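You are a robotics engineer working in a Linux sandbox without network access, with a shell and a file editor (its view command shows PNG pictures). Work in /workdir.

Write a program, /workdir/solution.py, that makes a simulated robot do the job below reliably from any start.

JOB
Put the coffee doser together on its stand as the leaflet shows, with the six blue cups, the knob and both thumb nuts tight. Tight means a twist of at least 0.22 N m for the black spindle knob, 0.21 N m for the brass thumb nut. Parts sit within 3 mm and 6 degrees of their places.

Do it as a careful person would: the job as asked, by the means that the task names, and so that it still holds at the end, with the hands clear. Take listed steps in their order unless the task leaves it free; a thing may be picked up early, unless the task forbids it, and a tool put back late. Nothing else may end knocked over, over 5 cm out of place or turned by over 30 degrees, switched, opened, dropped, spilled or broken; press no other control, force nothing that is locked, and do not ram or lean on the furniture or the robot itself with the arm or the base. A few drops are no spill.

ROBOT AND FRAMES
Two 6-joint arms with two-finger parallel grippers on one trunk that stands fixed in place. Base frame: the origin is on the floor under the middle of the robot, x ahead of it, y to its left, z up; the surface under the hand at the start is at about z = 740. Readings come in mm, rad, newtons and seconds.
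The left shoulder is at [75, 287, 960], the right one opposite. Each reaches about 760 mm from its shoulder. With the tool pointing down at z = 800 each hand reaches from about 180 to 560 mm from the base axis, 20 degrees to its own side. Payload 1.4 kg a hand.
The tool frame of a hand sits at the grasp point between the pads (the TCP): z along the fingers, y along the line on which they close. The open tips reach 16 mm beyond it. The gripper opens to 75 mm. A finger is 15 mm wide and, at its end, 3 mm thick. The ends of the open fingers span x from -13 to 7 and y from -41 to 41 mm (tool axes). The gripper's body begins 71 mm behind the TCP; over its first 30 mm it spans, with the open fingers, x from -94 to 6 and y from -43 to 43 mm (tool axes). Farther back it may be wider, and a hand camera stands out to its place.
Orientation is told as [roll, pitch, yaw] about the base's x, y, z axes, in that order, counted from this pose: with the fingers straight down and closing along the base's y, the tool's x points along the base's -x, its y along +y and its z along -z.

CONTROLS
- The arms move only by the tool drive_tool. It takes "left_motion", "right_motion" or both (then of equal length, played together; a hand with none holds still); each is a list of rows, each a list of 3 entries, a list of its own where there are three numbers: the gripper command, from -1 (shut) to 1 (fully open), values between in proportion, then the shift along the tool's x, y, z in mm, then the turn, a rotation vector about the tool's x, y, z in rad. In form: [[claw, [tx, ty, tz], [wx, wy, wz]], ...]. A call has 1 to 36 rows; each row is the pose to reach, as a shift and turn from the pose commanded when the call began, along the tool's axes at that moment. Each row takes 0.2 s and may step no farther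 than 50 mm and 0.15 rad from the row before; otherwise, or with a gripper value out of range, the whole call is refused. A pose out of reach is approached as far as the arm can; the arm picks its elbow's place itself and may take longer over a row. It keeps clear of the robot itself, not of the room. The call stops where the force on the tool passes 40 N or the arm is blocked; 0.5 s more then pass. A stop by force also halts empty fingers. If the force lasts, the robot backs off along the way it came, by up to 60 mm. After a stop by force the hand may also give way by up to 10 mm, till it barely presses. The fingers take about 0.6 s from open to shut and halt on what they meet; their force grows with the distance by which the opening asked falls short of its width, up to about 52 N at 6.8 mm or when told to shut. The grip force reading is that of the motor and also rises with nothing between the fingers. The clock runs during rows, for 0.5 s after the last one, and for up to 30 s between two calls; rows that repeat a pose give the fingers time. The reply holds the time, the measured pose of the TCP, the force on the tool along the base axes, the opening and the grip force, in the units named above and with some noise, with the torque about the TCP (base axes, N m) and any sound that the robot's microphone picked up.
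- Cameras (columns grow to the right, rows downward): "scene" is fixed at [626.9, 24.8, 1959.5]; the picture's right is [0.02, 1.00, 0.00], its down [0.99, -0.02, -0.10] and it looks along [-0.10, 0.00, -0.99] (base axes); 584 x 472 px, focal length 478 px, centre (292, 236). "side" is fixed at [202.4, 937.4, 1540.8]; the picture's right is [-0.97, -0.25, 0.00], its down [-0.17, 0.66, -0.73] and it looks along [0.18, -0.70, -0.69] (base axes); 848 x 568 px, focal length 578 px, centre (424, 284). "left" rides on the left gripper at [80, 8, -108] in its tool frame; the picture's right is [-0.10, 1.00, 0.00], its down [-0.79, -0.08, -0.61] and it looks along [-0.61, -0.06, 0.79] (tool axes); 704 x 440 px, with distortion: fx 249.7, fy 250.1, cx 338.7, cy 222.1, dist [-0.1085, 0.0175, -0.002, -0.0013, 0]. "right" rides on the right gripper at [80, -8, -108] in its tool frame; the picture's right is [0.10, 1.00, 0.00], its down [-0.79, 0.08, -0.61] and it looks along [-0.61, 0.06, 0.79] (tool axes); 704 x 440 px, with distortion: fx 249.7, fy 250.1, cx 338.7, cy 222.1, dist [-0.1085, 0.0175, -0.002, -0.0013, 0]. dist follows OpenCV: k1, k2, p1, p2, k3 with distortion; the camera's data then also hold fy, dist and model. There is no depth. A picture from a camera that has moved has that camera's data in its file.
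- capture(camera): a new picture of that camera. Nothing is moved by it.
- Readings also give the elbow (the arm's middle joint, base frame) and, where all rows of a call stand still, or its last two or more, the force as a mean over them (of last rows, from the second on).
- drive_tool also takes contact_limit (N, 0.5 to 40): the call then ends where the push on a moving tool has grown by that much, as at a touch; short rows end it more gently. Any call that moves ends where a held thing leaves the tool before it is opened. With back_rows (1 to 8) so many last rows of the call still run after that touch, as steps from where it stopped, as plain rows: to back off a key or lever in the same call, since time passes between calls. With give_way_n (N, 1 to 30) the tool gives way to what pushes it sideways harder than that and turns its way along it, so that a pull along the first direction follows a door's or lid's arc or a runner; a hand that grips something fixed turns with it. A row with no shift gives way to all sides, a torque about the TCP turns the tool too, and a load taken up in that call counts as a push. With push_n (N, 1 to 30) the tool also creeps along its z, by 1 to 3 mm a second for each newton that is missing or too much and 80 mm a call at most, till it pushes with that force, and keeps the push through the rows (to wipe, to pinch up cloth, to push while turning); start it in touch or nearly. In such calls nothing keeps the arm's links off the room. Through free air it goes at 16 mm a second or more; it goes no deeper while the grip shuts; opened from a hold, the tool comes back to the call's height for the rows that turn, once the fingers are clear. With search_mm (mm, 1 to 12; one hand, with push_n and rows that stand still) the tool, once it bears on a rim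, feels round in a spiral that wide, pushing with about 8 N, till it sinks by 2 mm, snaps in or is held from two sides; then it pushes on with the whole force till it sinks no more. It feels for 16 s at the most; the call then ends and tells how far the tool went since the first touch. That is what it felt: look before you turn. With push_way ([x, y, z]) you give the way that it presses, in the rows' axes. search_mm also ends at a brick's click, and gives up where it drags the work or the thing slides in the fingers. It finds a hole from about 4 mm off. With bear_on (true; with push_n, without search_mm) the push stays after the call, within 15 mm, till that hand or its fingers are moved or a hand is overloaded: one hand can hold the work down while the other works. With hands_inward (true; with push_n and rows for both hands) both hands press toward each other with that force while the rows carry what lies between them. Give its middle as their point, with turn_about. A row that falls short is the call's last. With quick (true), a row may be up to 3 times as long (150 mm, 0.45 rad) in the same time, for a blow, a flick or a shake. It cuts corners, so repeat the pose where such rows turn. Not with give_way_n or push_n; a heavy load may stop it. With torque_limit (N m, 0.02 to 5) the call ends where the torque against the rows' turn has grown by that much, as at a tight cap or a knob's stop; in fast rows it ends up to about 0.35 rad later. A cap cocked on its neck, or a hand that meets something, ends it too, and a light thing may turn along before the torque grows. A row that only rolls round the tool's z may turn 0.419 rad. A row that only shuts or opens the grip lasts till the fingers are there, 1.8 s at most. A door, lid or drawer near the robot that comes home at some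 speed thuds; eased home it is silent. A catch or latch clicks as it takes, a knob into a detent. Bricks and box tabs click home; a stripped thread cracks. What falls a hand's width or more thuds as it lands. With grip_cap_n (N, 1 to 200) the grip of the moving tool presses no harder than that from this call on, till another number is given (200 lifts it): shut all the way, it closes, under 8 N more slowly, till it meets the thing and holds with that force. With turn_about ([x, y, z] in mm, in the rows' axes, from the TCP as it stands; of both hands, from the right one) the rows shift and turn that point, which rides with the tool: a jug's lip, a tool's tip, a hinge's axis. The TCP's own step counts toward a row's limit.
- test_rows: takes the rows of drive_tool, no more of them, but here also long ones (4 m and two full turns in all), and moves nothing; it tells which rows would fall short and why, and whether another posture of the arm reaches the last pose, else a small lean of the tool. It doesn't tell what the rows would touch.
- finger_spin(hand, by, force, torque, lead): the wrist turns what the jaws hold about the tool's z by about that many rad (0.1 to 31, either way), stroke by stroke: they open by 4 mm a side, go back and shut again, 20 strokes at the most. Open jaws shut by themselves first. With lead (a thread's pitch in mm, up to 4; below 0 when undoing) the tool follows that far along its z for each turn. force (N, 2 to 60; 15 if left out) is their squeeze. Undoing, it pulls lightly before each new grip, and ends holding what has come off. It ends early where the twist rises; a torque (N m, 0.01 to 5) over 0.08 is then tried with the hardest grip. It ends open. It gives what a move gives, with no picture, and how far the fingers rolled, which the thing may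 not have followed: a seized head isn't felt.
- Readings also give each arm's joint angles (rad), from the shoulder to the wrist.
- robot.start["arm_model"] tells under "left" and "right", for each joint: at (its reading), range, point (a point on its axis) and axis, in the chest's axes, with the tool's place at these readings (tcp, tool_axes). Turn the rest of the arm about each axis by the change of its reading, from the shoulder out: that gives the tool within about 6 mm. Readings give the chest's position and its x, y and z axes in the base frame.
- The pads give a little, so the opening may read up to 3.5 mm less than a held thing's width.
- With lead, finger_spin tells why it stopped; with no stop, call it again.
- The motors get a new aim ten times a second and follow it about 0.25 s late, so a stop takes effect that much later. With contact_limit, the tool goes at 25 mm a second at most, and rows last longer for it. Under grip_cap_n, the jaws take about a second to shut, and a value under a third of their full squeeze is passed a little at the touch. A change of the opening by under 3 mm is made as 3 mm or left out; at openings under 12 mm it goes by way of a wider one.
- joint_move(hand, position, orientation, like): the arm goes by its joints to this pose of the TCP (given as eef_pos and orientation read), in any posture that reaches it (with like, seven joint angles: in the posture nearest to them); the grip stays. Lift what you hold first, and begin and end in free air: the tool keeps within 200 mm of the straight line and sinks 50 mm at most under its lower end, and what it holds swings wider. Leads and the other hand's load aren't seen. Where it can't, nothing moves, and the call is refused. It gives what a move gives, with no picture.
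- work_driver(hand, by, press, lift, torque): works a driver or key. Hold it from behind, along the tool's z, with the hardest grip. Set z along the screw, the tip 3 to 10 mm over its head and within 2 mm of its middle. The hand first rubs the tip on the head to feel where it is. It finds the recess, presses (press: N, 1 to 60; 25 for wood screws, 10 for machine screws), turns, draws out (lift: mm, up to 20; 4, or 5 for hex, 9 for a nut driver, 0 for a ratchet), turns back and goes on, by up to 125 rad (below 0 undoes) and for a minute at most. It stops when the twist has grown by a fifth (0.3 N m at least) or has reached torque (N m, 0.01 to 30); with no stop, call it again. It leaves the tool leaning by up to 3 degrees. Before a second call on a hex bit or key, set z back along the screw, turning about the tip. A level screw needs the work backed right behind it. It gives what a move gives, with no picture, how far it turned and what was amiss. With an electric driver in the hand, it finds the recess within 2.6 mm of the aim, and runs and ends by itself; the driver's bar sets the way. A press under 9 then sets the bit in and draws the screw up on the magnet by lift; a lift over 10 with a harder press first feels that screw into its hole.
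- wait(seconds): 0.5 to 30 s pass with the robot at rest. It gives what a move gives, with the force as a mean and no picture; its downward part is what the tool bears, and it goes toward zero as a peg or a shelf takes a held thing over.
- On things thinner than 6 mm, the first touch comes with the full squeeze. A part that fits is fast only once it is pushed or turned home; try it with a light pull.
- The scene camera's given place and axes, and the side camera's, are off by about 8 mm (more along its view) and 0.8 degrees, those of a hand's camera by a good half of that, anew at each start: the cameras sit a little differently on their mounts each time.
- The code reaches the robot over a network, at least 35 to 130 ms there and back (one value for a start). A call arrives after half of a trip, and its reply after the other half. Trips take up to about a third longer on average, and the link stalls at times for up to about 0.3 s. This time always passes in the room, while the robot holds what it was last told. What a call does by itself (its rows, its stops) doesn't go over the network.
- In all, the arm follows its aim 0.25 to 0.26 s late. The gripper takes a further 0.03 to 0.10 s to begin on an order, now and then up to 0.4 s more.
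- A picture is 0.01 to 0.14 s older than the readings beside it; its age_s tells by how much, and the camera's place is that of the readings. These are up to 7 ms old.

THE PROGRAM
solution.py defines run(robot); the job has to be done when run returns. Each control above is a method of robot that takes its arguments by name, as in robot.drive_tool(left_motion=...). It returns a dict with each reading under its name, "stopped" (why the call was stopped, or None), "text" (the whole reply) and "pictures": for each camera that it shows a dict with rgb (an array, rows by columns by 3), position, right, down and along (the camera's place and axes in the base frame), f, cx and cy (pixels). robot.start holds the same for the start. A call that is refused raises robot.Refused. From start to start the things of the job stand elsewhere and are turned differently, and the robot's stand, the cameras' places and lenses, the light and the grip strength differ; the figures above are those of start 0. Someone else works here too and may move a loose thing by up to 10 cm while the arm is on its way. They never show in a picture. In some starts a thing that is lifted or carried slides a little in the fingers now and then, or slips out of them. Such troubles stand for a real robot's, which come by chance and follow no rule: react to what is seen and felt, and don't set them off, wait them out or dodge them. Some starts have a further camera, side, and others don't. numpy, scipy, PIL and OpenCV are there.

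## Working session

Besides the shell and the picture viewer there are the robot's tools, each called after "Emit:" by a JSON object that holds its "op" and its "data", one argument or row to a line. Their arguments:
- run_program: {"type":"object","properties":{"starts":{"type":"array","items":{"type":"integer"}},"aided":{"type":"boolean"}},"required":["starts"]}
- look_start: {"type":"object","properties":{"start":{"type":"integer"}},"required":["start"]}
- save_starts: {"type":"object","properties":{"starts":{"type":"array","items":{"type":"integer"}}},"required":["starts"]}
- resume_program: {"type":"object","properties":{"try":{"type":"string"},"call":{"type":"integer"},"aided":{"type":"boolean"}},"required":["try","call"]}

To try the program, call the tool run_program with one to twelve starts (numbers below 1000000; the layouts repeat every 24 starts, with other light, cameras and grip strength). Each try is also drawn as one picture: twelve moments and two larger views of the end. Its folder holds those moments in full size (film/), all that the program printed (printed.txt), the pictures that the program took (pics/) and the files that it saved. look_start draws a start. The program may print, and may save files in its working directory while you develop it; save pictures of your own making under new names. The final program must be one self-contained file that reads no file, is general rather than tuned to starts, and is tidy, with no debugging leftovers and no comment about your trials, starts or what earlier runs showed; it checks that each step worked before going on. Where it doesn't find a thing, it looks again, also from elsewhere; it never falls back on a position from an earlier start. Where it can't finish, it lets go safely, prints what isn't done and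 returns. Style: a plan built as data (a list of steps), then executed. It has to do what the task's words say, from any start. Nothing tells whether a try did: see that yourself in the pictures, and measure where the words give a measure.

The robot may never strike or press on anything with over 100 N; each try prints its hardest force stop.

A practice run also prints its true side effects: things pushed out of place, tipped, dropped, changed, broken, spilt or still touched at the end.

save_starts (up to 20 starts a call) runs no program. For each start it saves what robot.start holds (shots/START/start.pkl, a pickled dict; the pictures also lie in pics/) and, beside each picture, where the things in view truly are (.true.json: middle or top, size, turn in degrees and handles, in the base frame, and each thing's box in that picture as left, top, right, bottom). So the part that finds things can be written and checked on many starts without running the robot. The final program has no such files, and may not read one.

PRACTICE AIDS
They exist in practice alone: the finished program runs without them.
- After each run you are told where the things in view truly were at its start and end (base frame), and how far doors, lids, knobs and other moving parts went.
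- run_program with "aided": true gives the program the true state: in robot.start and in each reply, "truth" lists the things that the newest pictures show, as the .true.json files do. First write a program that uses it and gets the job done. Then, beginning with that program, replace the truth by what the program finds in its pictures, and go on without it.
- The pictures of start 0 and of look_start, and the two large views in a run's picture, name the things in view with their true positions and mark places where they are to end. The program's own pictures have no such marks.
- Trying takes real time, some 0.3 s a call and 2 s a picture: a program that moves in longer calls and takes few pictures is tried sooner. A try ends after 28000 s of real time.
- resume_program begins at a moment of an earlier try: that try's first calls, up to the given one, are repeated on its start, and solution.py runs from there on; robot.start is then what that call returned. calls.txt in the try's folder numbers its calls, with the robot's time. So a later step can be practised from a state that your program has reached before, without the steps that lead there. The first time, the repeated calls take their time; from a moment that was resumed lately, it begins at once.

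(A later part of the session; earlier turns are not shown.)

```bash
cd /workdir; cat src/j_screwing.py src/k_plan.py; cat dev/debug.py; cat tmp/full.py; cat tmp/off.py tmp/v1.py tmp/common.py
```

```text
# ---------------------------------------------------------------- screwing

PITCH = {'knob': 1.5, 'nut': 1.25}
TWIST = 0.40        # N m as read: what is aimed at, since the joints' friction shows in the readings
TIGHT = 0.30        # N m as read: what has to be reached at least


def best_stroke(bench, thing, seat):
    """The arm, the hold and the first and last yaw for long and easy strokes."""
    strokes = []
    for arm in bench.arms:
        costs = (hold_costs(arm, thing.name) + place_costs(arm, thing.name, seat, bench.others(thing), 15))[:, 0]
        for steps in range(2, 14):
            runs = np.array([np.roll(costs, k, -1) for k in range(steps + 1)])
            total = (runs.max(0) + runs.mean(0)) / 2 + 60 / steps
            lean, first = np.unravel_index(total.argmin(), total.shape)
            strokes.append((total.min(), arm, holds_of(thing.name)[lean, 0, 0], YAWS[first], YAWS[first] - steps * YAWS[1]))
    cost, *stroke = min(strokes, key=lambda stroke: stroke[0])
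    print('** stroke', stroke[0].hand, 'cost %.1f lean %.0f' % (cost, np.degrees(np.arccos(-stroke[1][2, 2]))), np.array(stroke[2:]) / DEG, 't', bench.robot.t)  #dbg
    if cost == np.inf:
        raise Trouble(f'no hand can turn the {thing.name}')
    return stroke


class Screwing:
    """Turns a knob or nut down stroke by stroke, about its own axis, with the hand leaning as its reach needs."""

    def __init__(self, bench, thing, seat):
        self.bench, self.thing, self.seat, self.grip = bench, thing, seat, GRIPS[thing.name]
        self.arm, self.hold, self.first, self.last = best_stroke(bench, thing, seat)
        self.height = max(between(seat, thing.pose)[2], 0)

    def tool(self, yaw, height):
        return self.seat @ upright(0, 0, height, yaw) @ self.hold

    def yaw(self):
        middle = (self.first + self.last) / 2
        return middle + wrap(yaw_of(inv(self.seat) @ self.arm.pose() @ inv(self.hold)) - middle)

    def swing(self, start, end, step, drop=0.0):
        """The path of readings from one yaw to another, at about `step` rad a row."""
        u = eased(int(abs(end - start) / step) + 2)
        return self.arm.joints_for(self.tool(start + (end - start) * u, self.height - drop * u))

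    def measure(self):
        self.thing.pose = raised(self.seat, self.height)
        self.bench.look(self.arm, {self.thing: spread(0.3, 0.3, 1.0, 0.005, 0.005, 0)})
        print('   height %.1f seen' % self.height, between(self.seat, self.thing.pose)[:3], misfit_tool(self))  #dbg
        self.height = max(between(self.seat, self.thing.pose)[2], 0)

    def turn_down(self):
        """One stroke.  Tells whether it met resistance."""
        lead = PITCH[self.thing.name] / (2 * np.pi)
        path = self.swing(self.first, self.last, 0.06 if self.height < 1.3 else 0.1, lead * (self.first - self.last))
        try:
            self.arm.drive(path, 0.0, [0, 0, -1, 0, 0, 0], rest=0, torque_limit=0.2)
            met = False
        except Trouble as e:
            print('   met', e)  #dbg
            met = True
        print('   stroke yaw %.0f gap %.1f' % (self.yaw() / DEG, self.arm.gap), self.arm.reply[self.arm.hand + '_ft_force'], self.arm.reply[self.arm.hand + '_moment'], misfit_tool(self))  #dbg
        if self.arm.gap < self.grip.width - 7:
            raise Trouble(f'the fingers have missed the {self.thing.name}')
        self.height = max(self.height - lead * (self.first - self.yaw()), 0)
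        return met

    def go_back(self):
        self.arm.drive(self.swing(self.yaw(), self.first, 0.1), self.grip.width + self.grip.room + 2, rest=1)

    def tighten(self):
        """Turns on in small steps.  Gives the twist that both the reading and the wrist's give have shown twice."""
        arm, twists = self.arm, [0.0]
        arm.set_fingers(0.0)
        for yaw in np.arange(self.first, self.last, -2.5 * DEG)[1:25]:
            arm.drive(arm.joints_for(self.tool(yaw, self.height)[None]), wrench=NO_PUSH, rest=3)
            wound = STIFFNESS[5] * (abs(arm.aim - arm.q - arm.bias)[5] - 2 * FRICTION[5])
            twists = sorted(twists + [min(arm.reply[arm.hand + '_moment'][2], wound)])
            print('   twist', arm.reply[arm.hand + '_moment'][2], '%.2f yaw %.1f' % (wound, (self.yaw() - self.first) / DEG), (arm.aim - arm.q) * 1e3, arm.bias * 1e3, arm.gap)  #dbg
            if twists[-2] > TWIST or (len(twists) > 9 and twists[-1] < 0.15):
                break
        arm.drive([arm.q], wrench=NO_PUSH, rest=0)
        return twists[-2]

    def run(self):
        self.thing.pose = raised(self.seat, self.height)
        reach_for(self.bench, self.thing, self.arm, turn(2, self.first) @ self.hold)
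        for count in range(1, int(12 * 2 * np.pi / (self.first - self.last))):
            met = self.turn_down()
            self.go_back()
            if met or count % 4 == 0:
                self.measure()
            if met and self.tighten() > TIGHT:
                break
            if met:
                self.go_back()
        else:
            raise Trouble(f'the {self.thing.name} does not get tight')
        self.arm.set_fingers(self.grip.width + self.grip.room + 2)
        self.measure()
        self.arm.drive(self.arm.line(within_reach(self.arm, raised(self.arm.pose(), 40), 0.02), 10))
        if self.height > 2.5:
            raise Trouble(f'the {self.thing.name} is stuck above its seat')


def misfit_tool(s): return between(s.tool(s.yaw(), s.height), s.arm.pose()) * [1, 1, 1, 1e3, 1e3, 1e3]  #dbg
def screw_down(bench, step):
    seat = bench.one('stand').pose @ step.place
    thing = min(bench.all(step.part, 'placed'), key=lambda thing: norm(thing.middle() - origin(seat)))
    Screwing(bench, thing, seat).run()
    print('   tight', DEBUG.truth(bench, thing.name))  #dbg


# ---------------------------------------------------------------- the plan

def make_room(bench, _):
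    """Moves those parts aside that would be hard to get at once the doser has grown."""
    ghosts = [Thing(step.part, bench.one('stand').pose @ step.place) for step in PLAN if step.action is put_on]
    order = [ghost.name for ghost in ghosts]

    def cost_in_turn(part):
        before = ghosts[:order.index(part.name) + order.count(part.name) - 1]
        left = [thing for thing in bench.things if thing.name not in order[:len(before) + 1]]
        return least(pick_costs(bench, part, before + left))

    for part in [thing for thing in bench.things if thing.name in order]:
        if cost_in_turn(part) > STOP_COST + 2:
            free_up(bench, part, ghosts)
            if cost_in_turn(part) > least(pick_costs(bench, part, bench.things)) + STOP_COST:
                move_aside(bench, part, ghosts)


# place: where the part is to end, in the stand's frame.  mouth: how far over that it first meets something.
# twist: by how many degrees it is turned to and fro where it hangs.  within: how near its place it has to get.
Step = namedtuple('Step', 'action part place mouth twist within', defaults=(0, 0, 1.2))
PLAN = [
    Step(make_room, 'parts', None),
    Step(put_on, 'plate', upright(0, 0, 45), 84, 2),
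    Step(put_on, 'rotor', upright(0, 0, 55), 74, 4),
    *[Step(put_on, 'cup', upright(*pocket, 55), 8) for pocket in POCKETS[[0, 1, 5, 2, 4, 3]]],
    Step(put_on, 'disc', upright(0, 0, 91), 38, 4),
    *[Step(put_on, 'spacer', upright(*post, 58), 70) for post in POSTS],
    Step(put_on, 'knob', upright(0, 0, 121), 8, 0, 4),
    Step(screw_down, 'knob', upright(0, 0, 115)),
    Step(put_on, 'bridge', upright(52, 0, 103, 90 * DEG), 25, 0.5),
    *[step for post in POSTS for step in (Step(put_on, 'nut', upright(*post, 121), 7, 0, 3),
                                          Step(screw_down, 'nut', upright(*post, 115)))],
    Step(put_on, 'hopper', upright(52, 0, 102), 13, 0, 2),
    Step(put_on, 'lid', upright(52, 0, 179), 7, 0, 2),
]


def recover(bench):
    """Gets both hands empty and out of the way, and finds out how things stand."""
    for arm in bench.arms:
        if arm.held and not arm.grips():
            bench.things.remove(arm.held)
            arm.held, arm.load = None, 0.0
        if arm.held:
            put_aside(bench, arm)
        elif arm.opening < arm.gap + 3:
            arm.set_fingers(min(arm.gap + 12, OPEN))
        if not parked(arm):
            arm.drive(arm.line(within_reach(arm, raised(arm.pose(), 40), 0.02), 8))
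    for arm in bench.arms:
        park(bench, arm)
        arm.anchor()
    bench.survey()


def put_aside(bench, arm):
    thing = arm.held
    thing.pose = part_pose(arm)
    hold = between(holds_of(thing.name), arm.hold)
    distance = norm(hold[..., :3]) + 100 * norm(hold[..., 3:])
    stop = best_stopover(bench, thing, {arm: np.where(distance == distance.min(), 0, np.inf)})
    if stop.cost == np.inf:
        raise Trouble(f'there is no room to put the {thing.name} down')
    set_down(bench, arm, stop.goal)


def attempt(bench, action, *arguments):
    """Tries an action a few times and tells whether it has worked."""
    for bench.attempt in range(5):
        try:
            if bench.attempt:
                recover(bench)
            action(bench, *arguments)
            return True
        except Trouble as trouble:
            print('Trouble:', trouble)
    return False


def run(robot):
    bench, steps = Bench(robot), list(PLAN)
    if attempt(bench, prepare):
        while steps and attempt(bench, steps[0].action, steps[0]):
            steps.pop(0)
            DEBUG.save(bench, 's%02d' % (len(PLAN) - len(steps)))  #dbg
    attempt(bench, recover)
    for step in steps:
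        print('Not done:', step.action.__name__.replace('_', ' '), 'the', step.part)
import pickle,os,time,sys
np.set_printoptions(precision=1,suppress=True,linewidth=200)
class Counting:
    def __init__(s,robot): s._r=robot; s.n=0; s.start=robot.start; s.Refused=robot.Refused; s.truth=None; s.t=0
    def __getattr__(s,k):
        f=getattr(s._r,k)
        def g(**kw):
            s.n+=1; r=f(**kw)
            if r.get('truth'): s.truth=r['truth']
            s.t=r.get('t',s.t)
            if k=='capture': s.pic=r['pictures'][kw['camera']]
            t=r.get('text','')
            odd=[l for l in t.split('\n') if l and not l.startswith(('t:','left_','right_','chest')) and 'joints allow' not in l]
            if odd and k!='capture': print('   [%d %s] %s'%(s.n,k,' | '.join(odd)[:400]))
            return r
        return g
class Debug:
    looks=[];drives=[]
    def drive(s,arm,start,path,wrench):
        s.drives.append(dict(n=arm.robot.n,hand=arm.hand,start=start,path=path,q=arm.q,aim=arm.aim,drag=arm.drag,load=arm.load,bias=arm.bias,wrench=wrench,F=np.r_[arm.reply[arm.hand+'_ft_force'],arm.reply[arm.hand+'_moment']],held=arm.held and arm.held.name))
        pickle.dump(s.drives,open('drives.pkl','wb'))
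    def look(s,bench,arm,view,predicted):
        r=bench.robot; d=between(predicted,view.pose)
        sup=' '.join('%s%.2f'%(t.name[:3],v.mean()) for t,v in view.support.items() if t.state!='loose' or norm(t.middle()-origin(arm.pose()))<100)
        print('   look#%d %s d'%(r.n,arm.hand[0]),d[:3],d[3:]*1e3,sup)
        s.looks.append(dict(n=r.n,hand=arm.hand,pose=view.pose,mount=arm.mount,gap=arm.gap,q=arm.q,load=arm.load,things=[(t.name,t.pose,t.state) for t in bench.things],pic={k:v for k,v in r.pic.items() if k!='rgb'},truth=r.truth))
        pickle.dump(s.looks,open('looks.pkl','wb'))
    def truth(s,bench,name):
        return [(t['centre'],t['yaw'],t['tilt']) for t in (bench.robot.truth or []) if name in t['name']]
    def save(s,bench,tag):
        robot=bench.robot
        bench.robot=None
        for a in bench.arms: a.robot=None
        try:
            import copyreg
            st=dict(things=[(t.name,t.pose,t.state) for t in bench.things],tc=bench.table_colours,denied=[(t.name,t.pose) for t in bench.denied],arms=[{k:(bench.things.index(v) if k=='held' and v else v) for k,v in a.__dict__.items() if k not in('reply','robot')} for a in bench.arms],n=robot.n)
            pickle.dump(st,open('state_%s.pkl'%tag,'wb')); print('== state',tag,'call',robot.n,'t',robot.t)
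        finally:
            bench.robot=robot
            for a in bench.arms: a.robot=robot
    def load(s,bench,st):
        bench.things=[]
        for n,p,state in st['things']:
            if n=='spindle': continue
            t=Thing(n,p);t.state=state;bench.things.append(t)
        bench.table_colours=st['tc']; bench.denied=[Thing(*d) for d in st.get('denied',[])]
        for a,d in zip(bench.arms,st['arms']):
            a.__dict__.update(d)
            if d['held'] is not None: a.held=bench.things[d['held']]
        bench.robot.n=st['n']
DEBUG=Debug()
_run=run
def run(robot):
    import traceback
    out=sys.stdout; sys.stdout=open('log.txt','w',buffering=1); r=Counting(robot); t0=time.process_time()
    try: _run(r)
    except Exception: traceback.print_exc(file=sys.stdout); raise
    finally:
        print('END t',r.t,'calls',r.n,'cpu',time.process_time()-t0); sys.stdout=out
        print(''.join(l for l in open('log.txt') if l.startswith(('Trouble','Not done','END')))[:900])
exec(open('/workdir/dev/lib.py').read())
exec(open('/workdir/dev/debug.py').read())
np.set_printoptions(precision=2,suppress=True,linewidth=190)
class Fake:
    def __init__(s,start=0): s.start=pickle.load(open(f'/workdir/shots/{start}/start.pkl','rb')); s.n=0
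def load(run,tag):
    b=Bench(Fake()); DEBUG.load(b,pickle.load(open(glob.glob('/workdir/runs/%s*/state_%s.pkl'%(run,tag))[0],'rb'))); return b
from PIL import Image
def views(run):
    d=glob.glob('/workdir/runs/%s*'%run)[0]
    looks=pickle.load(open(d+'/looks.pkl','rb'))
    files={}
    for f in sorted(glob.glob(d+'/pics/*.json')):
        if 'true' in f: continue
        j=json.load(open(f)); files[tuple(np.round(j['position'],1))]=f[:-5]+'.png'
    for L in looks:
        f=files.get(tuple(np.round(L['pic']['position'],1)))
        if not f: continue
        v=View({**L['pic'],'rgb':np.array(Image.open(f).convert('RGB'))}); v.pose=L['pose']; v.mount=L['mount']; v.gap=L['gap']
        th=[]
        for n,p,s in L['things']:
            if n=='spindle': continue
            t=Thing(n,p);t.state=s;th.append(t)
        v.table_colour=v.measure_table(th); v.n=L['n']; v.L=L
        yield v,th
def rigid(A,B):
    a,b=A.mean(0),B.mean(0); H=(A-a).T@(B-b); t=np.arctan2(H[0,1]-H[1,0],H[0,0]+H[1,1]); R=turn(2,t)[:2,:2]; return lambda P:(P-a)@R.T+b
def compare(things,s):
    T=truth(s); pairs=[]
    for n,c,yaw in T:
        t=min([t for t in things if t.name==n],key=lambda t:norm(origin(t.pose)[:2]-c[:2])); pairs.append((n,c,yaw,t))
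    f=rigid(np.array([origin(p[3].pose)[:2] for p in pairs]),np.array([p[1][:2] for p in pairs]))
    return [(n,norm(f(origin(t.pose)[:2])-c[:2]),wrap(yaw_of(t.pose)-(yaw+90*(n!='bridge'))*DEG,t.kind.period)/DEG if t.kind.period else 0) for n,c,yaw,t in pairs]
exec(open('/workdir/tmp/off.py').read())
run=sys.argv[1]; want=[int(a) for a in sys.argv[2].split(',')]; sc=float(sys.argv[3]) if len(sys.argv)>3 else 1.2
crop=eval(sys.argv[4]) if len(sys.argv)>4 else None
ims=[]
for v,th in views(run):
    if v.n in want: ims.append(draw(v,[t for t in th if t.name not in('platform','leaflet')],sc,crop))
n=2 if len(ims)>1 else 1
while len(ims)%n: ims.append(0*ims[0])
Image.fromarray(np.vstack([np.hstack(ims[i:i+n]) for i in range(0,len(ims),n)])).save('/workdir/tmp/a.png')
def grab(bench,thing,goal,mouth):
    g=choose(bench,thing,goal,mouth+20)
    print('**',thing.name,g.arm.hand,'cost %.1f lean %.0f yaw %.0f -> %.0f'%(g.cost,np.degrees(np.arccos(-g.hold[2,2])),wrap(yaw_of(thing.pose@g.hold@DOWN))/DEG,wrap(yaw_of(g.goal@g.hold@DOWN))/DEG))
    pick(bench,thing,g); bring(bench,g.arm,g.goal,mouth); return g
def fit(bench,thing,goal,mouth,twist=0):
    g=grab(bench,thing,goal,mouth); lower(bench,g.arm,g.goal,twist); let_go(bench,g.arm,'placed')
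    thing.pose=goal
    bench.look(g.arm); print('   end',between(goal,thing.pose)*[1,1,1,1e3,1e3,1e3],DEBUG.truth(bench,thing.name)[:6])

def resume(robot,run,tag):
    bench=Bench(Counting(robot)); DEBUG.load(bench,pickle.load(open('/workdir/runs/%s/state_%s.pkl'%(run,tag),'rb'))); return bench
```

```bash
cd /workdir; ls runs/028_start202 | head -40; grep -n -E "^\*\*|Trouble|gone|find|==|route|shows" runs/028_start202/log.txt | cut -c1-220 | head -90
```

```text
calls.txt
drives.pkl
film
film.png
log.txt
looks.pkl
pics
printed.txt
solution.py
state_ready.pkl
state_s01.pkl
state_s02.pkl
state_s03.pkl
state_s04.pkl
state_s05.pkl
state_s06.pkl
state_s07.pkl
state_s08.pkl
state_s09.pkl
state_s10.pkl
state_s11.pkl
state_s12.pkl
state_s13.pkl
state_s14.pkl
state_s15.pkl
state_s16.pkl
state_s17.pkl
1:   find stand [(2.06, [508.5, 8.4, 740.0])]
2:   find leaflet [(1.95, [721.4, -18.4, 740.0])]
3:   find plate [(2.6, [569.8, 259.8, 740.0])]
4:   find disc [(2.63, [507.4, 402.4, 740.0])]
5:   find rotor [(2.52, [364.5, 224.5, 740.0])]
6:   find bridge [(2.7, [519.0, -174.6, 740.0])]
7:   find lid [(2.33, [660.3, -405.4, 740.0])]
8:   find holder [(2.25, [567.3, -280.2, 740.0])]
9:   find cup [(2.77, [356.1, -206.1, 740.0]), (2.73, [286.3, -411.0, 740.0]), (2.71, [454.3, -451.6, 740.0]), (2.7, [378.7, -21.7, 740.0]), (2.69, [282.9, -79.7, 740.0]), (2.64, [363.9, -415.8, 740.0])]
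10:   find red cup [(2.72, [347.7, -303.8, 740.0]), (2.67, [476.0, -239.9, 740.0])]
11:   find knob [(2.82, [383.1, 69.5, 740.0])]
12:   find nut [(2.67, [674.4, 26.4, 740.0]), (2.66, [315.8, 85.5, 740.0])]
13:   find spacer [(2.81, [369.4, -83.0, 740.0]), (2.73, [322.5, -23.5, 740.0])]
14:   find hopper [(2.49, [448.0, -329.5, 740.0])]
31:== state ready call 37 t 103.9
32:== state s01 call 37 t 103.9
33:** pick plate [569.6 259.8 740. ] left cost 0.8 lean 30 yaw -17 -> -30 [-5.   2.9 27.8] to [508.5   8.4 785. ] tilt 0 t 104
71:== state s02 call 82 t 189.1
72:** pick rotor [364.4 224.  740. ] left cost 0.7 lean 30 yaw -18 -> -30 [-2.3  1.3 29.3] to [508.5   8.4 795. ] tilt 0 t 189
95:== state s03 call 112 t 239.7
96:** pick cup [281.7 -82.4 740. ] left cost 1.9 lean 30 yaw -60 -> -10 [-1.7  3.  32.3] to [560.5   8.2 795. ] tilt 0 t 240
103:   route lacks -0.09126672777516376
111:== state s04 call 131 t 276.2
112:** pick cup [379.  -21.1 740. ] left cost 0.8 lean 30 yaw -30 -> -40 [-3.   1.7 32.3] to [534.8  53.3 795. ] tilt 0 t 276
126:== state s05 call 149 t 310.0
127:** pick cup [ 454.3 -451.6  740. ] right cost 0.7 lean 30 yaw -20 -> 40 [-3.2  1.2 32.3] to [534.3 -36.7 795. ] tilt 0 t 310
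145:== state s06 call 174 t 358.1
146:** pick cup [ 363.9 -415.8  740. ] right cost 0.8 lean 30 yaw -20 -> 30 [-3.2  1.2 32.3] to [482.8  53.6 795. ] tilt 0 t 358
148:   shows cup 1.71 0.3
149:   find cup [(1.42, [284.2, -414.4, 740.0])]
150:Trouble: the cup is not where it was
151:   find cup [(2.7, [285.2, -413.5, 740.0])]
152:** pick cup [ 363.6 -419.6  740. ] right cost 0.8 lean 30 yaw -20 -> 30 [-3.2  1.2 32.3] to [482.8  53.6 795. ] tilt 0 t 378
167:== state s07 call 205 t 415.7
168:** pick cup [ 356.3 -206.5  740. ] right cost 0.5 lean 23 yaw 20 -> 30 [-2.7 -1.  32.5] to [482.3 -36.5 795. ] tilt 0 t 416
170:   shows red cup 2.51 0.41
185:== state s08 call 226 t 451.1
186:** pick cup [ 285.4 -414.2  740. ] right cost 0.9 lean 23 yaw -60 -> 30 [-1.5  2.5 32.5] to [456.5   8.7 795. ] tilt 0 t 451
200:== state s09 call 247 t 487.0
201:** pick disc [506.3 403.  740. ] left cost 0.9 lean 30 yaw 23 -> -40 [-4.3 -1.6 24.8] to [508.5   8.4 831. ] tilt 0 t 487
218:== state s10 call 270 t 532.9
219:** pick spacer [321.1 -23.5 740. ] left cost 0.7 lean 30 yaw -50 -> -30 [-1.2  1.5 35.3] to [561.  105.2 798. ] tilt 0 t 533
241:== state s11 call 297 t 578.4
242:** pick spacer [369.6 -83.1 740. ] right cost 0.8 lean 30 yaw 40 -> 30 [-1.5 -1.2 35.3] to [560.1 -88.8 798. ] tilt 0 t 578
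265:== state s12 call 326 t 635.9
266:** pick knob [383.4  70.6 740. ] left cost 0.8 lean 30 yaw -20 -> -30 [-4.4  1.6 22.3] to [508.5   8.4 861. ] tilt 0 t 636
279:== state s13 call 345 t 675.4
280:** stroke left cost 6.8 lean 35 [ 20. -90.] t 675.4
342:== state s14 call 423 t 983.1
343:** pick bridge [ 518.3 -174.6  740. ] right cost 6.9 lean 47 yaw -6 -> 91 [39.9 -0.  16.1] to [560.5   8.2 860. ] tilt 4 t 983
345:   shows hopper 0.37 0.13
346:   find hopper [(0.55, [427.6, -323.5, 740.0])]
347:Trouble: the hopper is not where it was
348:   find hopper [(1.62, [457.3, -295.9, 740.0])]
349:** pick bridge [ 519.3 -174.5  740. ] right cost 6.9 lean 47 yaw -6 -> 91 [39.9 -0.  16.1] to [560.5   8.2 860. ] tilt 4 t 1018
351:   shows hopper 0.45 0.11
352:   find hopper [(0.11, [466.8, -314.8, 740.0])]
353:Trouble: the hopper is not where it was
354:   find hopper [(1.24, [503.6, -154.3, 740.0])]
355:** pick hopper [ 503.6 -154.3  740. ] right cost 0.2 lean 23 yaw 10 -> -40 [  3.3 -39.   83.5] to [ 375. -520.  740.] tilt 0 t 1046
357:   shows hopper 0.31 0.09
358:   find hopper [(0.19, [510.0, -174.8, 740.0])]
359:Trouble: the hopper is not where it was
360:   find hopper [(1.54, [457.0, -295.4, 740.0])]
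361:** pick bridge [ 517.9 -175.1  740. ] right cost 6.9 lean 47 yaw -6 -> 91 [39.9 -0.  16.1] to [560.5   8.2 860. ] tilt 4 t 1084
375:== state s15 call 474 t 1124.0
376:** pick nut [314.7  85.9 740. ] left cost 1.3 lean 30 yaw -40 -> -20 [-4.1  3.4 18.8] to [561.  105.2 861. ] tilt 0 t 1124
392:== state s16 call 497 t 1167.9
393:** stroke left cost 8.0 lean 40 [ 40. -80.] t 1167.9
453:== state s17 call 575 t 1486.6
454:Trouble: no hand can take the nut to its place
455:Trouble: no hand can take the nut to its place
456:Trouble: no hand can take the nut to its place
457:Trouble: no hand can take the nut to its place
458:Trouble: no hand can take the nut to its place
```

```bash
cd /workdir; grep -n -E "^\*\*|Trouble|gone|find|==|route|shows|\[[0-9]+ " runs/028_start211/log.txt | cut -c1-220 | head -120
```

```text
1:   find stand [(1.84, [417.1, 102.2, 740.0])]
2:   find leaflet [(1.71, [602.5, 136.7, 740.0])]
3:   find plate [(2.44, [460.2, 380.8, 740.0])]
4:   find disc [(2.44, [343.9, 486.2, 740.0])]
5:   find rotor [(2.46, [280.4, 302.8, 740.0])]
6:   find bridge [(2.62, [401.6, -73.5, 740.0])]
7:   find lid [(2.43, [319.0, -401.7, 740.0])]
8:   find holder [(2.3, [477.1, -184.9, 740.0])]
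9:   find cup [(2.71, [494.7, -296.5, 740.0]), (2.68, [556.7, -100.8, 740.0]), (2.62, [386.7, -207.5, 740.0]), (2.59, [248.5, -127.9, 740.0]), (2.37, [224.1, 66.9, 740.0]), (2.28, [228.7, -281.9, 740.0])]
10:   find red cup [(2.83, [385.5, -145.5, 740.0]), (2.55, [258.5, -209.2, 740.0])]
11:   find knob [(2.41, [220.6, 151.2, 740.0])]
12:   find nut [(2.76, [265.0, 4.1, 740.0]), (2.69, [201.6, -98.4, 740.0])]
13:   find spacer [(2.75, [277.5, 53.9, 740.0]), (2.7, [334.1, -219.2, 740.0])]
14:   find hopper [(1.91, [525.9, 15.2, 740.0])]
31:== state ready call 37 t 101.7
32:== state s01 call 37 t 101.7
33:** pick plate [460.6 383.8 740. ] left cost 0.6 lean 23 yaw -14 -> -30 [-4.1  2.4 28. ] to [417.1 102.2 785. ] tilt 0 t 102
58:== state s02 call 67 t 170.8
59:** pick rotor [279.6 304.  740. ] left cost 1.0 lean 16 yaw -49 -> -50 [-1.3  1.5 29.6] to [417.1 102.2 795. ] tilt 0 t 171
83:== state s03 call 94 t 218.4
84:** pick cup [ 247.4 -132.3  740. ] left cost 0.5 lean 16 yaw -70 -> -20 [-0.8  2.2 32.6] to [469.1 102.4 795. ] tilt 0 t 218
98:== state s04 call 113 t 253.7
99:** pick cup [223.4  67.  740. ] left cost 1.2 lean 23 yaw -90 -> -40 [ 0.   2.9 32.5] to [442.8 147.3 795. ] tilt 0 t 254
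101:   [117 drive_tool] left hand out of reach, approached as far as the arm can: row 9 (row 9: the arm would meet the robot's body; short by 5.0 mm and 0.0 rad)
116:== state s05 call 134 t 291.8
117:** pick cup [ 494.7 -296.5  740. ] right cost 0.7 lean 30 yaw -0 -> 40 [-3.4  0.  32.3] to [443.3  57.3 795. ] tilt 0 t 292
132:== state s06 call 156 t 337.0
133:** pick cup [ 388.2 -210.3  740. ] right cost 1.0 lean 30 yaw 20 -> 30 [-3.2 -1.2 32.3] to [390.8 147.  795. ] tilt 0 t 337
149:== state s07 call 179 t 376.4
150:** pick cup [ 559.6 -102.3  740. ] right cost 0.6 lean 23 yaw 20 -> 40 [-2.7 -1.  32.5] to [391.3  57.  795. ] tilt 0 t 376
152:   shows cup 0.2 0.07
153:   find cup []
154:Trouble: the cup is not where it was
155:   find cup [(2.58, [555.5, -43.9, 740.0])]
156:** pick cup [ 225.5 -282.9  740. ] left cost 1.3 lean 35 yaw -90 -> -20 [ 0.   3.7 31.9] to [391.3  57.  795. ] tilt 0 t 401
157:   route lacks -3.4371036871911045
164:   route lacks -3.6298248249151044
172:== state s08 call 211 t 445.3
173:** pick cup [557.6 -46.2 740. ] right cost 2.1 lean 40 yaw 80 -> 40 [-0.7 -4.  31.4] to [365.1 101.9 795. ] tilt 0 t 445
182:   route lacks -0.708885849984835
194:== state s09 call 240 t 505.7
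195:** pick disc [342.  491.6 740. ] left cost 0.5 lean 23 yaw 35 -> -30 [-3.3 -1.9 25. ] to [417.1 102.2 831. ] tilt 0 t 506
213:== state s10 call 265 t 553.6
214:** pick spacer [277.7  52.6 740. ] left cost 0.4 lean 23 yaw -60 -> -20 [-0.9  1.5 35.5] to [468.6 199.4 798. ] tilt 0 t 554
236:== state s11 call 291 t 598.4
237:** pick spacer [ 334.2 -222.2  740. ] right cost 1.0 lean 23 yaw 20 -> 10 [-1.6 -0.6 35.5] to [469.6   5.4 798. ] tilt 0 t 598
262:== state s12 call 324 t 657.6
263:** pick knob [221.  148.6 740. ] right cost 1.7 lean 30 yaw 90 -> 50 [-0.  -4.7 22.3] to [417.1 102.2 861. ] tilt 0 t 658
264:   route lacks -0.10073406430237775
266:   [328 drive_tool] right hand out of reach, approached as far as the arm can: row 2 (row 2: the arm would meet the robot's body; short by 6.0 mm and 0.0 rad)
268:   [331 drive_tool] right hand out of reach, approached as far as the arm can: row 1 (row 1: the arm would meet the robot's body; short by 18.0 mm and 0.105 rad)
269:   [332 drive_tool] right hand out of reach, approached as far as the arm can: row 1 (row 1: the arm would meet the robot's body; short by 12.0 mm and 0.035 rad)
302:Trouble: the knob does not go in
308:** pick knob [ 459.2 -523.6  740. ] right cost 0.6 lean 30 yaw -30 -> 50 [-0.  -4.7 22.3] to [417.1 102.2 861. ] tilt 0 t 997
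351:Trouble: the knob does not go in
357:** pick knob [ 452.5 -514.   740. ] right cost 0.6 lean 30 yaw -29 -> 50 [-0.  -4.7 22.3] to [417.1 102.2 861. ] tilt 0 t 1188
370:== state s13 call 519 t 1220.0
371:** stroke left cost 5.4 lean 16 [  30. -100.] t 1220.0
399:   [565 drive_tool] stopped in row 22 (left hand): the torque grew by the amount asked; the commanded pose is now the measured one
423:== state s14 call 588 t 1545.1
424:** pick bridge [400.9 -75.2 740. ] left cost 4.8 lean 23 yaw 0 -> -90 [-36.8   0.   18. ] to [469.1 102.4 843. ] tilt 0 t 1545
442:== state s15 call 611 t 1585.2
443:** pick nut [264.4   2.7 740. ] left cost 1.1 lean 16 yaw -60 -> -20 [-1.7  2.9 19.1] to [468.6 199.4 861. ] tilt 0 t 1585
456:== state s16 call 629 t 1614.6
457:** stroke left cost 6.9 lean 16 [ 50. -80.] t 1614.6
485:   [673 drive_tool] stopped in row 27 (left hand): the torque grew by the amount asked; the commanded pose is now the measured one
507:== state s17 call 694 t 1920.4
508:** pick nut [199.1 -98.  740. ] left cost 6.1 lean 47 yaw -160 -> -40 [ 6.7  2.4 17.1] to [469.6   5.4 861. ] tilt 0 t 1920
509:   route lacks -11.556725036807364
516:   route lacks -6.787607461875194
526:== state s18 call 714 t 1958.9
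527:** stroke left cost 6.8 lean 23 [  30. -100.] t 1958.9
529:   shows hopper 1.76 0.42
556:   [759 drive_tool] stopped in row 27 (left hand): the torque grew by the amount asked; the commanded pose is now the measured one
572:== state s19 call 774 t 2266.7
573:** pick hopper [525.3  17.8 740. ] left cost 0.6 lean 30 yaw -41 -> -20 [21.9 32.6 83.3] to [469.1 102.4 842. ] tilt 0 t 2267
581:   route lacks -12.33086105630698
582:Trouble: the left arm has no free way
583:   route lacks -12.037166764322865
584:Trouble: the left arm has no free way
585:   route lacks -12.037166764322865
586:Trouble: the left arm has no free way
587:   route lacks -12.037166764322865
588:Trouble: the left arm has no free way
589:   route lacks -12.037166764322865
590:Trouble: the left arm has no free way
591:   route lacks -12.037166764322865
592:Trouble: the left arm has no free way
593:   route lacks -12.037166764322865
594:Trouble: the left arm has no free way
595:   route lacks -12.037166764322865
596:Trouble: the left arm has no free way
597:   route lacks -12.037166764322865
598:Trouble: the left arm has no free way
599:   route lacks -12.037166764322865
600:Trouble: the left arm has no free way
```

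```bash
cd /workdir; sed -n 127,200p runs/028_start202/log.txt | cut -c1-230; cat runs/028_start202/printed.txt | tail -30 | cut -c1-400; ls runs/028_start202/pics | grep scene | grep png | head -30
```

```text
** pick cup [ 454.3 -451.6  740. ] right cost 0.7 lean 30 yaw -20 -> 40 [-3.2  1.2 32.3] to [534.3 -36.7 795. ] tilt 0 t 310
   look#154 r d [-0.7 -1.1  1.5] [ 2.4 -0.8 -0.6] sta0.79 cup0.74
   look#156 r d [-0.   0.4 -0.5] [-1.4 -3.9 -1.2] cup0.75 cup0.19
   settle [ 0.3  0.3 -1.8  3.5  2.1  2.2]
   gap 31.4 52.2
   look#158 r d [ 0.2  0.2 -0.4] [-1.3 -0.6 -0.7] cup0.73 cup0.21
   hold [ -0.5   0.1   1.3  -5.4 -20.7  -2.5]
   look#161 r d [ 0.1 -0.3 -0.1] [-0.2 -3.  -1.6] sta0.71 pla0.76 rot0.68 cup0.72 cup0.69 cup0.79
   look#163 r d [ 0.  -0.1  0.2] [-0.8 -0.3 -1.8] sta0.71 pla0.72 rot0.68 cup0.71 cup0.66 cup0.81
   slid [ 0.1  0.  -0.1 -0.3  6.5 -0.1]
   at 0 [-0.1  0.9  7.4  0.7 -0.4  2.4] [0. 0.] [1.2, 1.1, 1.8] 31.4
   look#166 r d [ 0.1 -0.2  0.2] [-0.5 -0.5  2.7] sta0.72 pla0.71 rot0.71 cup0.69 cup0.65 cup0.66
   stuck 0 [ 1.1  1.1  4.8  0.2 -3.3  0.7] [0. 0.] [0.7, 0.1, 3.0] 31.4
   look#168 r d [ 0.1 -0.   0.4] [ 0.4  0.3 -1.3] sta0.72 pla0.70 rot0.70 cup0.69 cup0.60 cup0.69
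   stuck 0 [ 0.7  0.7  4.7 -2.5  0.9 -1.3] [0.7 0.6] [-1.4, -0.1, 3.4] 31.4
   at 1 [ 1.3 -0.2 -0.1  4.3 -3.7 -2.4] [0. 0.] [-0.5, -0.8, 2.3] 31.4
   look#174 r d [-0.2  0.4 -1.6] [ 0.8  0.9 -0. ] sta0.70 pla0.75 rot0.68 cup0.70 cup0.69 cup0.73
   end [ 0.3 -0.3 -0.6  2.5 -4.4  0.1] True [([518.0, 5.0, 813.0], -90.0, 0), ([544.0, -40.0, 817.0], -91.0, 0), ([366.0, -211.0, 762.0], -1.0, 0), ([544.0, 50.0, 817.0], 127.0, 0), ([297.0, -418.0, 762.0], -18.0, 0), ([374.0, -42
== state s06 call 174 t 358.1
** pick cup [ 363.9 -415.8  740. ] right cost 0.8 lean 30 yaw -20 -> 30 [-3.2  1.2 32.3] to [482.8  53.6 795. ] tilt 0 t 358
   look#177 r d [-0.4  1.  -0.5] [-0.8 -2.4 -0.8] sta0.80 cup0.38 cup0.74
   shows cup 1.71 0.3
   find cup [(1.42, [284.2, -414.4, 740.0])]
Trouble: the cup is not where it was
   find cup [(2.7, [285.2, -413.5, 740.0])]
** pick cup [ 363.6 -419.6  740. ] right cost 0.8 lean 30 yaw -20 -> 30 [-3.2  1.2 32.3] to [482.8  53.6 795. ] tilt 0 t 378
   look#187 r d [-0.   0.4 -0.6] [ 1.1 -1.5 -2.4] sta0.78 pla0.61 cup0.73 cup0.75
   look#189 r d [-0.4  0.3  0.1] [1.3 3.  0.2] sta0.80 cup0.75 cup0.60
   settle [ 0.7 -0.6  0.2  3.8  0.6 -1.8]
   gap 31.7 52.7
   look#193 r d [-0.  -0.1  0. ] [0.9 0.9 1.5] sta0.79 cup0.72 cup0.60
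   hold [ -1.2   0.5  -0.2  -7.3 -12.3   1.8]
   look#196 r d [-0.2 -0.4  0. ] [-0.4 -1.1  2.2] sta0.71 pla0.78 rot0.69 cup0.71 cup0.71 cup0.71 cup0.71
   look#198 r d [ 0.1  0.  -0.1] [ 0.  -0.7  0.7] sta0.71 pla0.78 rot0.67 cup0.70 cup0.73 cup0.70 cup0.70
   slid [-0.2 -0.   0.1  0.5  4.  -0.1]
   at 0 [ 0.2  0.2  8.5  1.6 -3.3  0.4] [0. 0.] [0.1, -0.2, 0.6] 31.7
   at 0 [ 0.9  0.8  4.8  6.  -8.5  0.4] [0. 0.] [2.3, 0.4, 0.8] 31.7
   at 0 [ 0.7  0.3 -0.6  1.3 -4.4 -0.2] [0. 0.] [-0.7, -0.6, 1.4] 31.7
   look#205 r d [ 0.  -0.2 -0.6] [1.7 4.5 1. ] sta0.74 pla0.78 rot0.67 cup0.73 cup0.74 cup0.73 cup0.74
   end [-0.6 -0.  -0.8  8.4 -8.2 -0. ] True [([518.0, 5.0, 813.0], -90.0, 0), ([544.0, -40.0, 817.0], -91.0, 0), ([366.0, -211.0, 762.0], -1.0, 0), ([543.0, 50.0, 817.0], 127.0, 0), ([297.0, -418.0, 762.0], -18.0, 0), ([491.0, 50.
== state s07 call 205 t 415.7
** pick cup [ 356.3 -206.5  740. ] right cost 0.5 lean 23 yaw 20 -> 30 [-2.7 -1.  32.5] to [482.3 -36.5 795. ] tilt 0 t 416
   look#208 r d [-0.2  0.   0.6] [ 2.2 -0.2 -1. ] sta0.77 pla0.72 rot0.72 cup0.75
   shows red cup 2.51 0.41
   look#210 r d [-0.2  0.1 -1. ] [ 2.4 -1.8  2.9] sta0.78 pla0.65 cup0.73 red0.64
   settle [-0.2  0.9 -0.8 -0.8  1.6  1. ]
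   gap 31.4 52.8
   look#212 r d [ 0.3  0.  -0.8] [ 1.2 -1.2  0.5] sta0.78 pla0.72 cup0.72 red0.67
   hold [ -0.7  -0.3   1.2   0.1 -13.7  -2.1]
   look#215 r d [ 0.7 -1.1  0.7] [-0.4  1.3  5.6] sta0.72 pla0.75 rot0.68 cup0.65 cup0.72 cup0.65 cup0.73 cup0.76
   look#217 r d [-0.1 -0.3  0.3] [-0.8  1.7  1.2] sta0.72 pla0.76 rot0.67 cup0.67 cup0.72 cup0.85 cup0.71 cup0.75
   slid [-0.6 -0.3  0.4  3.  -6.3 -0. ]
   at 0 [ 1.  -0.   6.9 -1.2 -5.4 -3. ] [0. 0.] [1.4, 0.3, 1.6] 31.4
   look#220 r d [0.1 0.  0.3] [ 0.3  0.5 -0.4] sta0.70 pla0.76 rot0.71 cup0.66 cup0.74 cup0.74 cup0.75
   stuck 0 [ 0.6  0.6  5.3 -2.   2.8 -1.5] [0. 0.] [0.3, -1.2, 3.2] 31.4
   at 1 [-0.1  0.2  0.4  1.1 -3.4  3.8] [-0.2 -0.2] [0.6, 0.3, 1.7] 31.4
   look#226 r d [-0.1  0.2 -1. ] [ 0.9  3.6 -1.8] sta0.74 pla0.77 rot0.68 cup0.72 cup0.67 cup0.64 cup0.75 cup0.74
   end [ 0.1 -0.2 -0.4  3.6 -1.1 -0. ] True [([518.0, 5.0, 813.0], -90.0, 0), ([544.0, -40.0, 817.0], -91.0, 0), ([492.0, -40.0, 817.0], 9.0, 0), ([543.0, 50.0, 817.0], 127.0, 0), ([297.0, -418.0, 762.0], -18.0, 0), ([491.0, 50.0,
== state s08 call 226 t 451.1
** pick cup [ 285.4 -414.2  740. ] right cost 0.9 lean 23 yaw -60 -> 30 [-1.5  2.5 32.5] to [456.5   8.7 795. ] tilt 0 t 451
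   look#229 r d [ 0.4  0.1 -0.6] [1.2 3.3 0.3] cup0.75
   look#231 r d [-0.3  0.6 -0.4] [-6.6  2.9 -0.4] cup0.73
   settle [0.7 0.  0.5 8.8 1.3 2.5]
   gap 31.4 53.1
   look#236 r d [ 0.  -0.  -0.8] [ 1.7  1.6 -0.3] cup0.69
   hold [ -0.2   0.5   0.  -14.9  -9.   -2.7]
   look#239 r d [-0.2 -0.1 -0.1] [ 1.9 -1.  -2.3] sta0.70 pla0.80 rot0.72 cup0.71 cup0.76 cup0.72 cup0.69 cup0.71 cup0.64
   look#241 r d [-0.   0.3 -0.1] [-0.6 -0.4 -0.6] sta0.70 pla0.79 rot0.71 cup0.74 cup0.75 cup0.72 cup0.72 cup0.70 cup0.64
   slid [-0.4  0.1  0.3 -5.3 -5.4 -0.1]
   at 0 [ 0.1  0.2  6.4  1.4 -2.6 -1.5] [0. 0.] [0.8, 0.6, 0.7] 31.4
   at 0 [ 0.2 -0.  -0.3  0.4 -3.  -1.9] [0. 0.] [-0.2, 0.5, 0.2] 31.4
   look#247 r d [ 0.1 -0.3 -0.8] [1.  3.9 1.3] sta0.72 pla0.80 rot0.72 cup0.75 cup0.69 cup0.74 cup0.75 cup0.68 cup0.72
   end [-0.5 -0.  -0.9  5.3 -2.4  0. ] True [([518.0, 5.0, 813.0], -90.0, 0), ([544.0, -40.0, 817.0], -91.0, 0), ([492.0, -40.0, 817.0], 9.0, 0), ([543.0, 50.0, 817.0], 127.0, 0), ([465.0, 5.0, 817.0], 73.0, 0), ([491.0, 50.0, 817
== state s09 call 247 t 487.0
Trouble: the cup is not where it was
Trouble: the hopper is not where it was
Trouble: the hopper is not where it was
Trouble: the hopper is not where it was
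Trouble: no hand can take the nut to its place
Trouble: no hand can take the nut to its place
Trouble: no hand can take the nut to its place
Trouble: no hand can take the nut to its place
Trouble: no hand can take the nut to its place
Not done: put on the nut
Not done: screw down the nut
Not done: put on the hopper
Not done: put on the lid
END t 1534.8 calls 617 cpu 194.393848204

000_scene.png
007_scene.png
049_scene.png
102_scene.png
136_scene.png
157_scene.png
177_scene.png
204_scene.png
214_scene.png
215_scene.png
237_scene.png
259_scene.png
281_scene.png
305_scene.png
333_scene.png
363_scene.png
467_scene.png
478_scene.png
479_scene.png
488_scene.png
489_scene.png
490_scene.png
499_scene.png
500_scene.png
518_scene.png
624_scene.png
625_scene.png
626_scene.png
633_scene.png
634_scene.png
```

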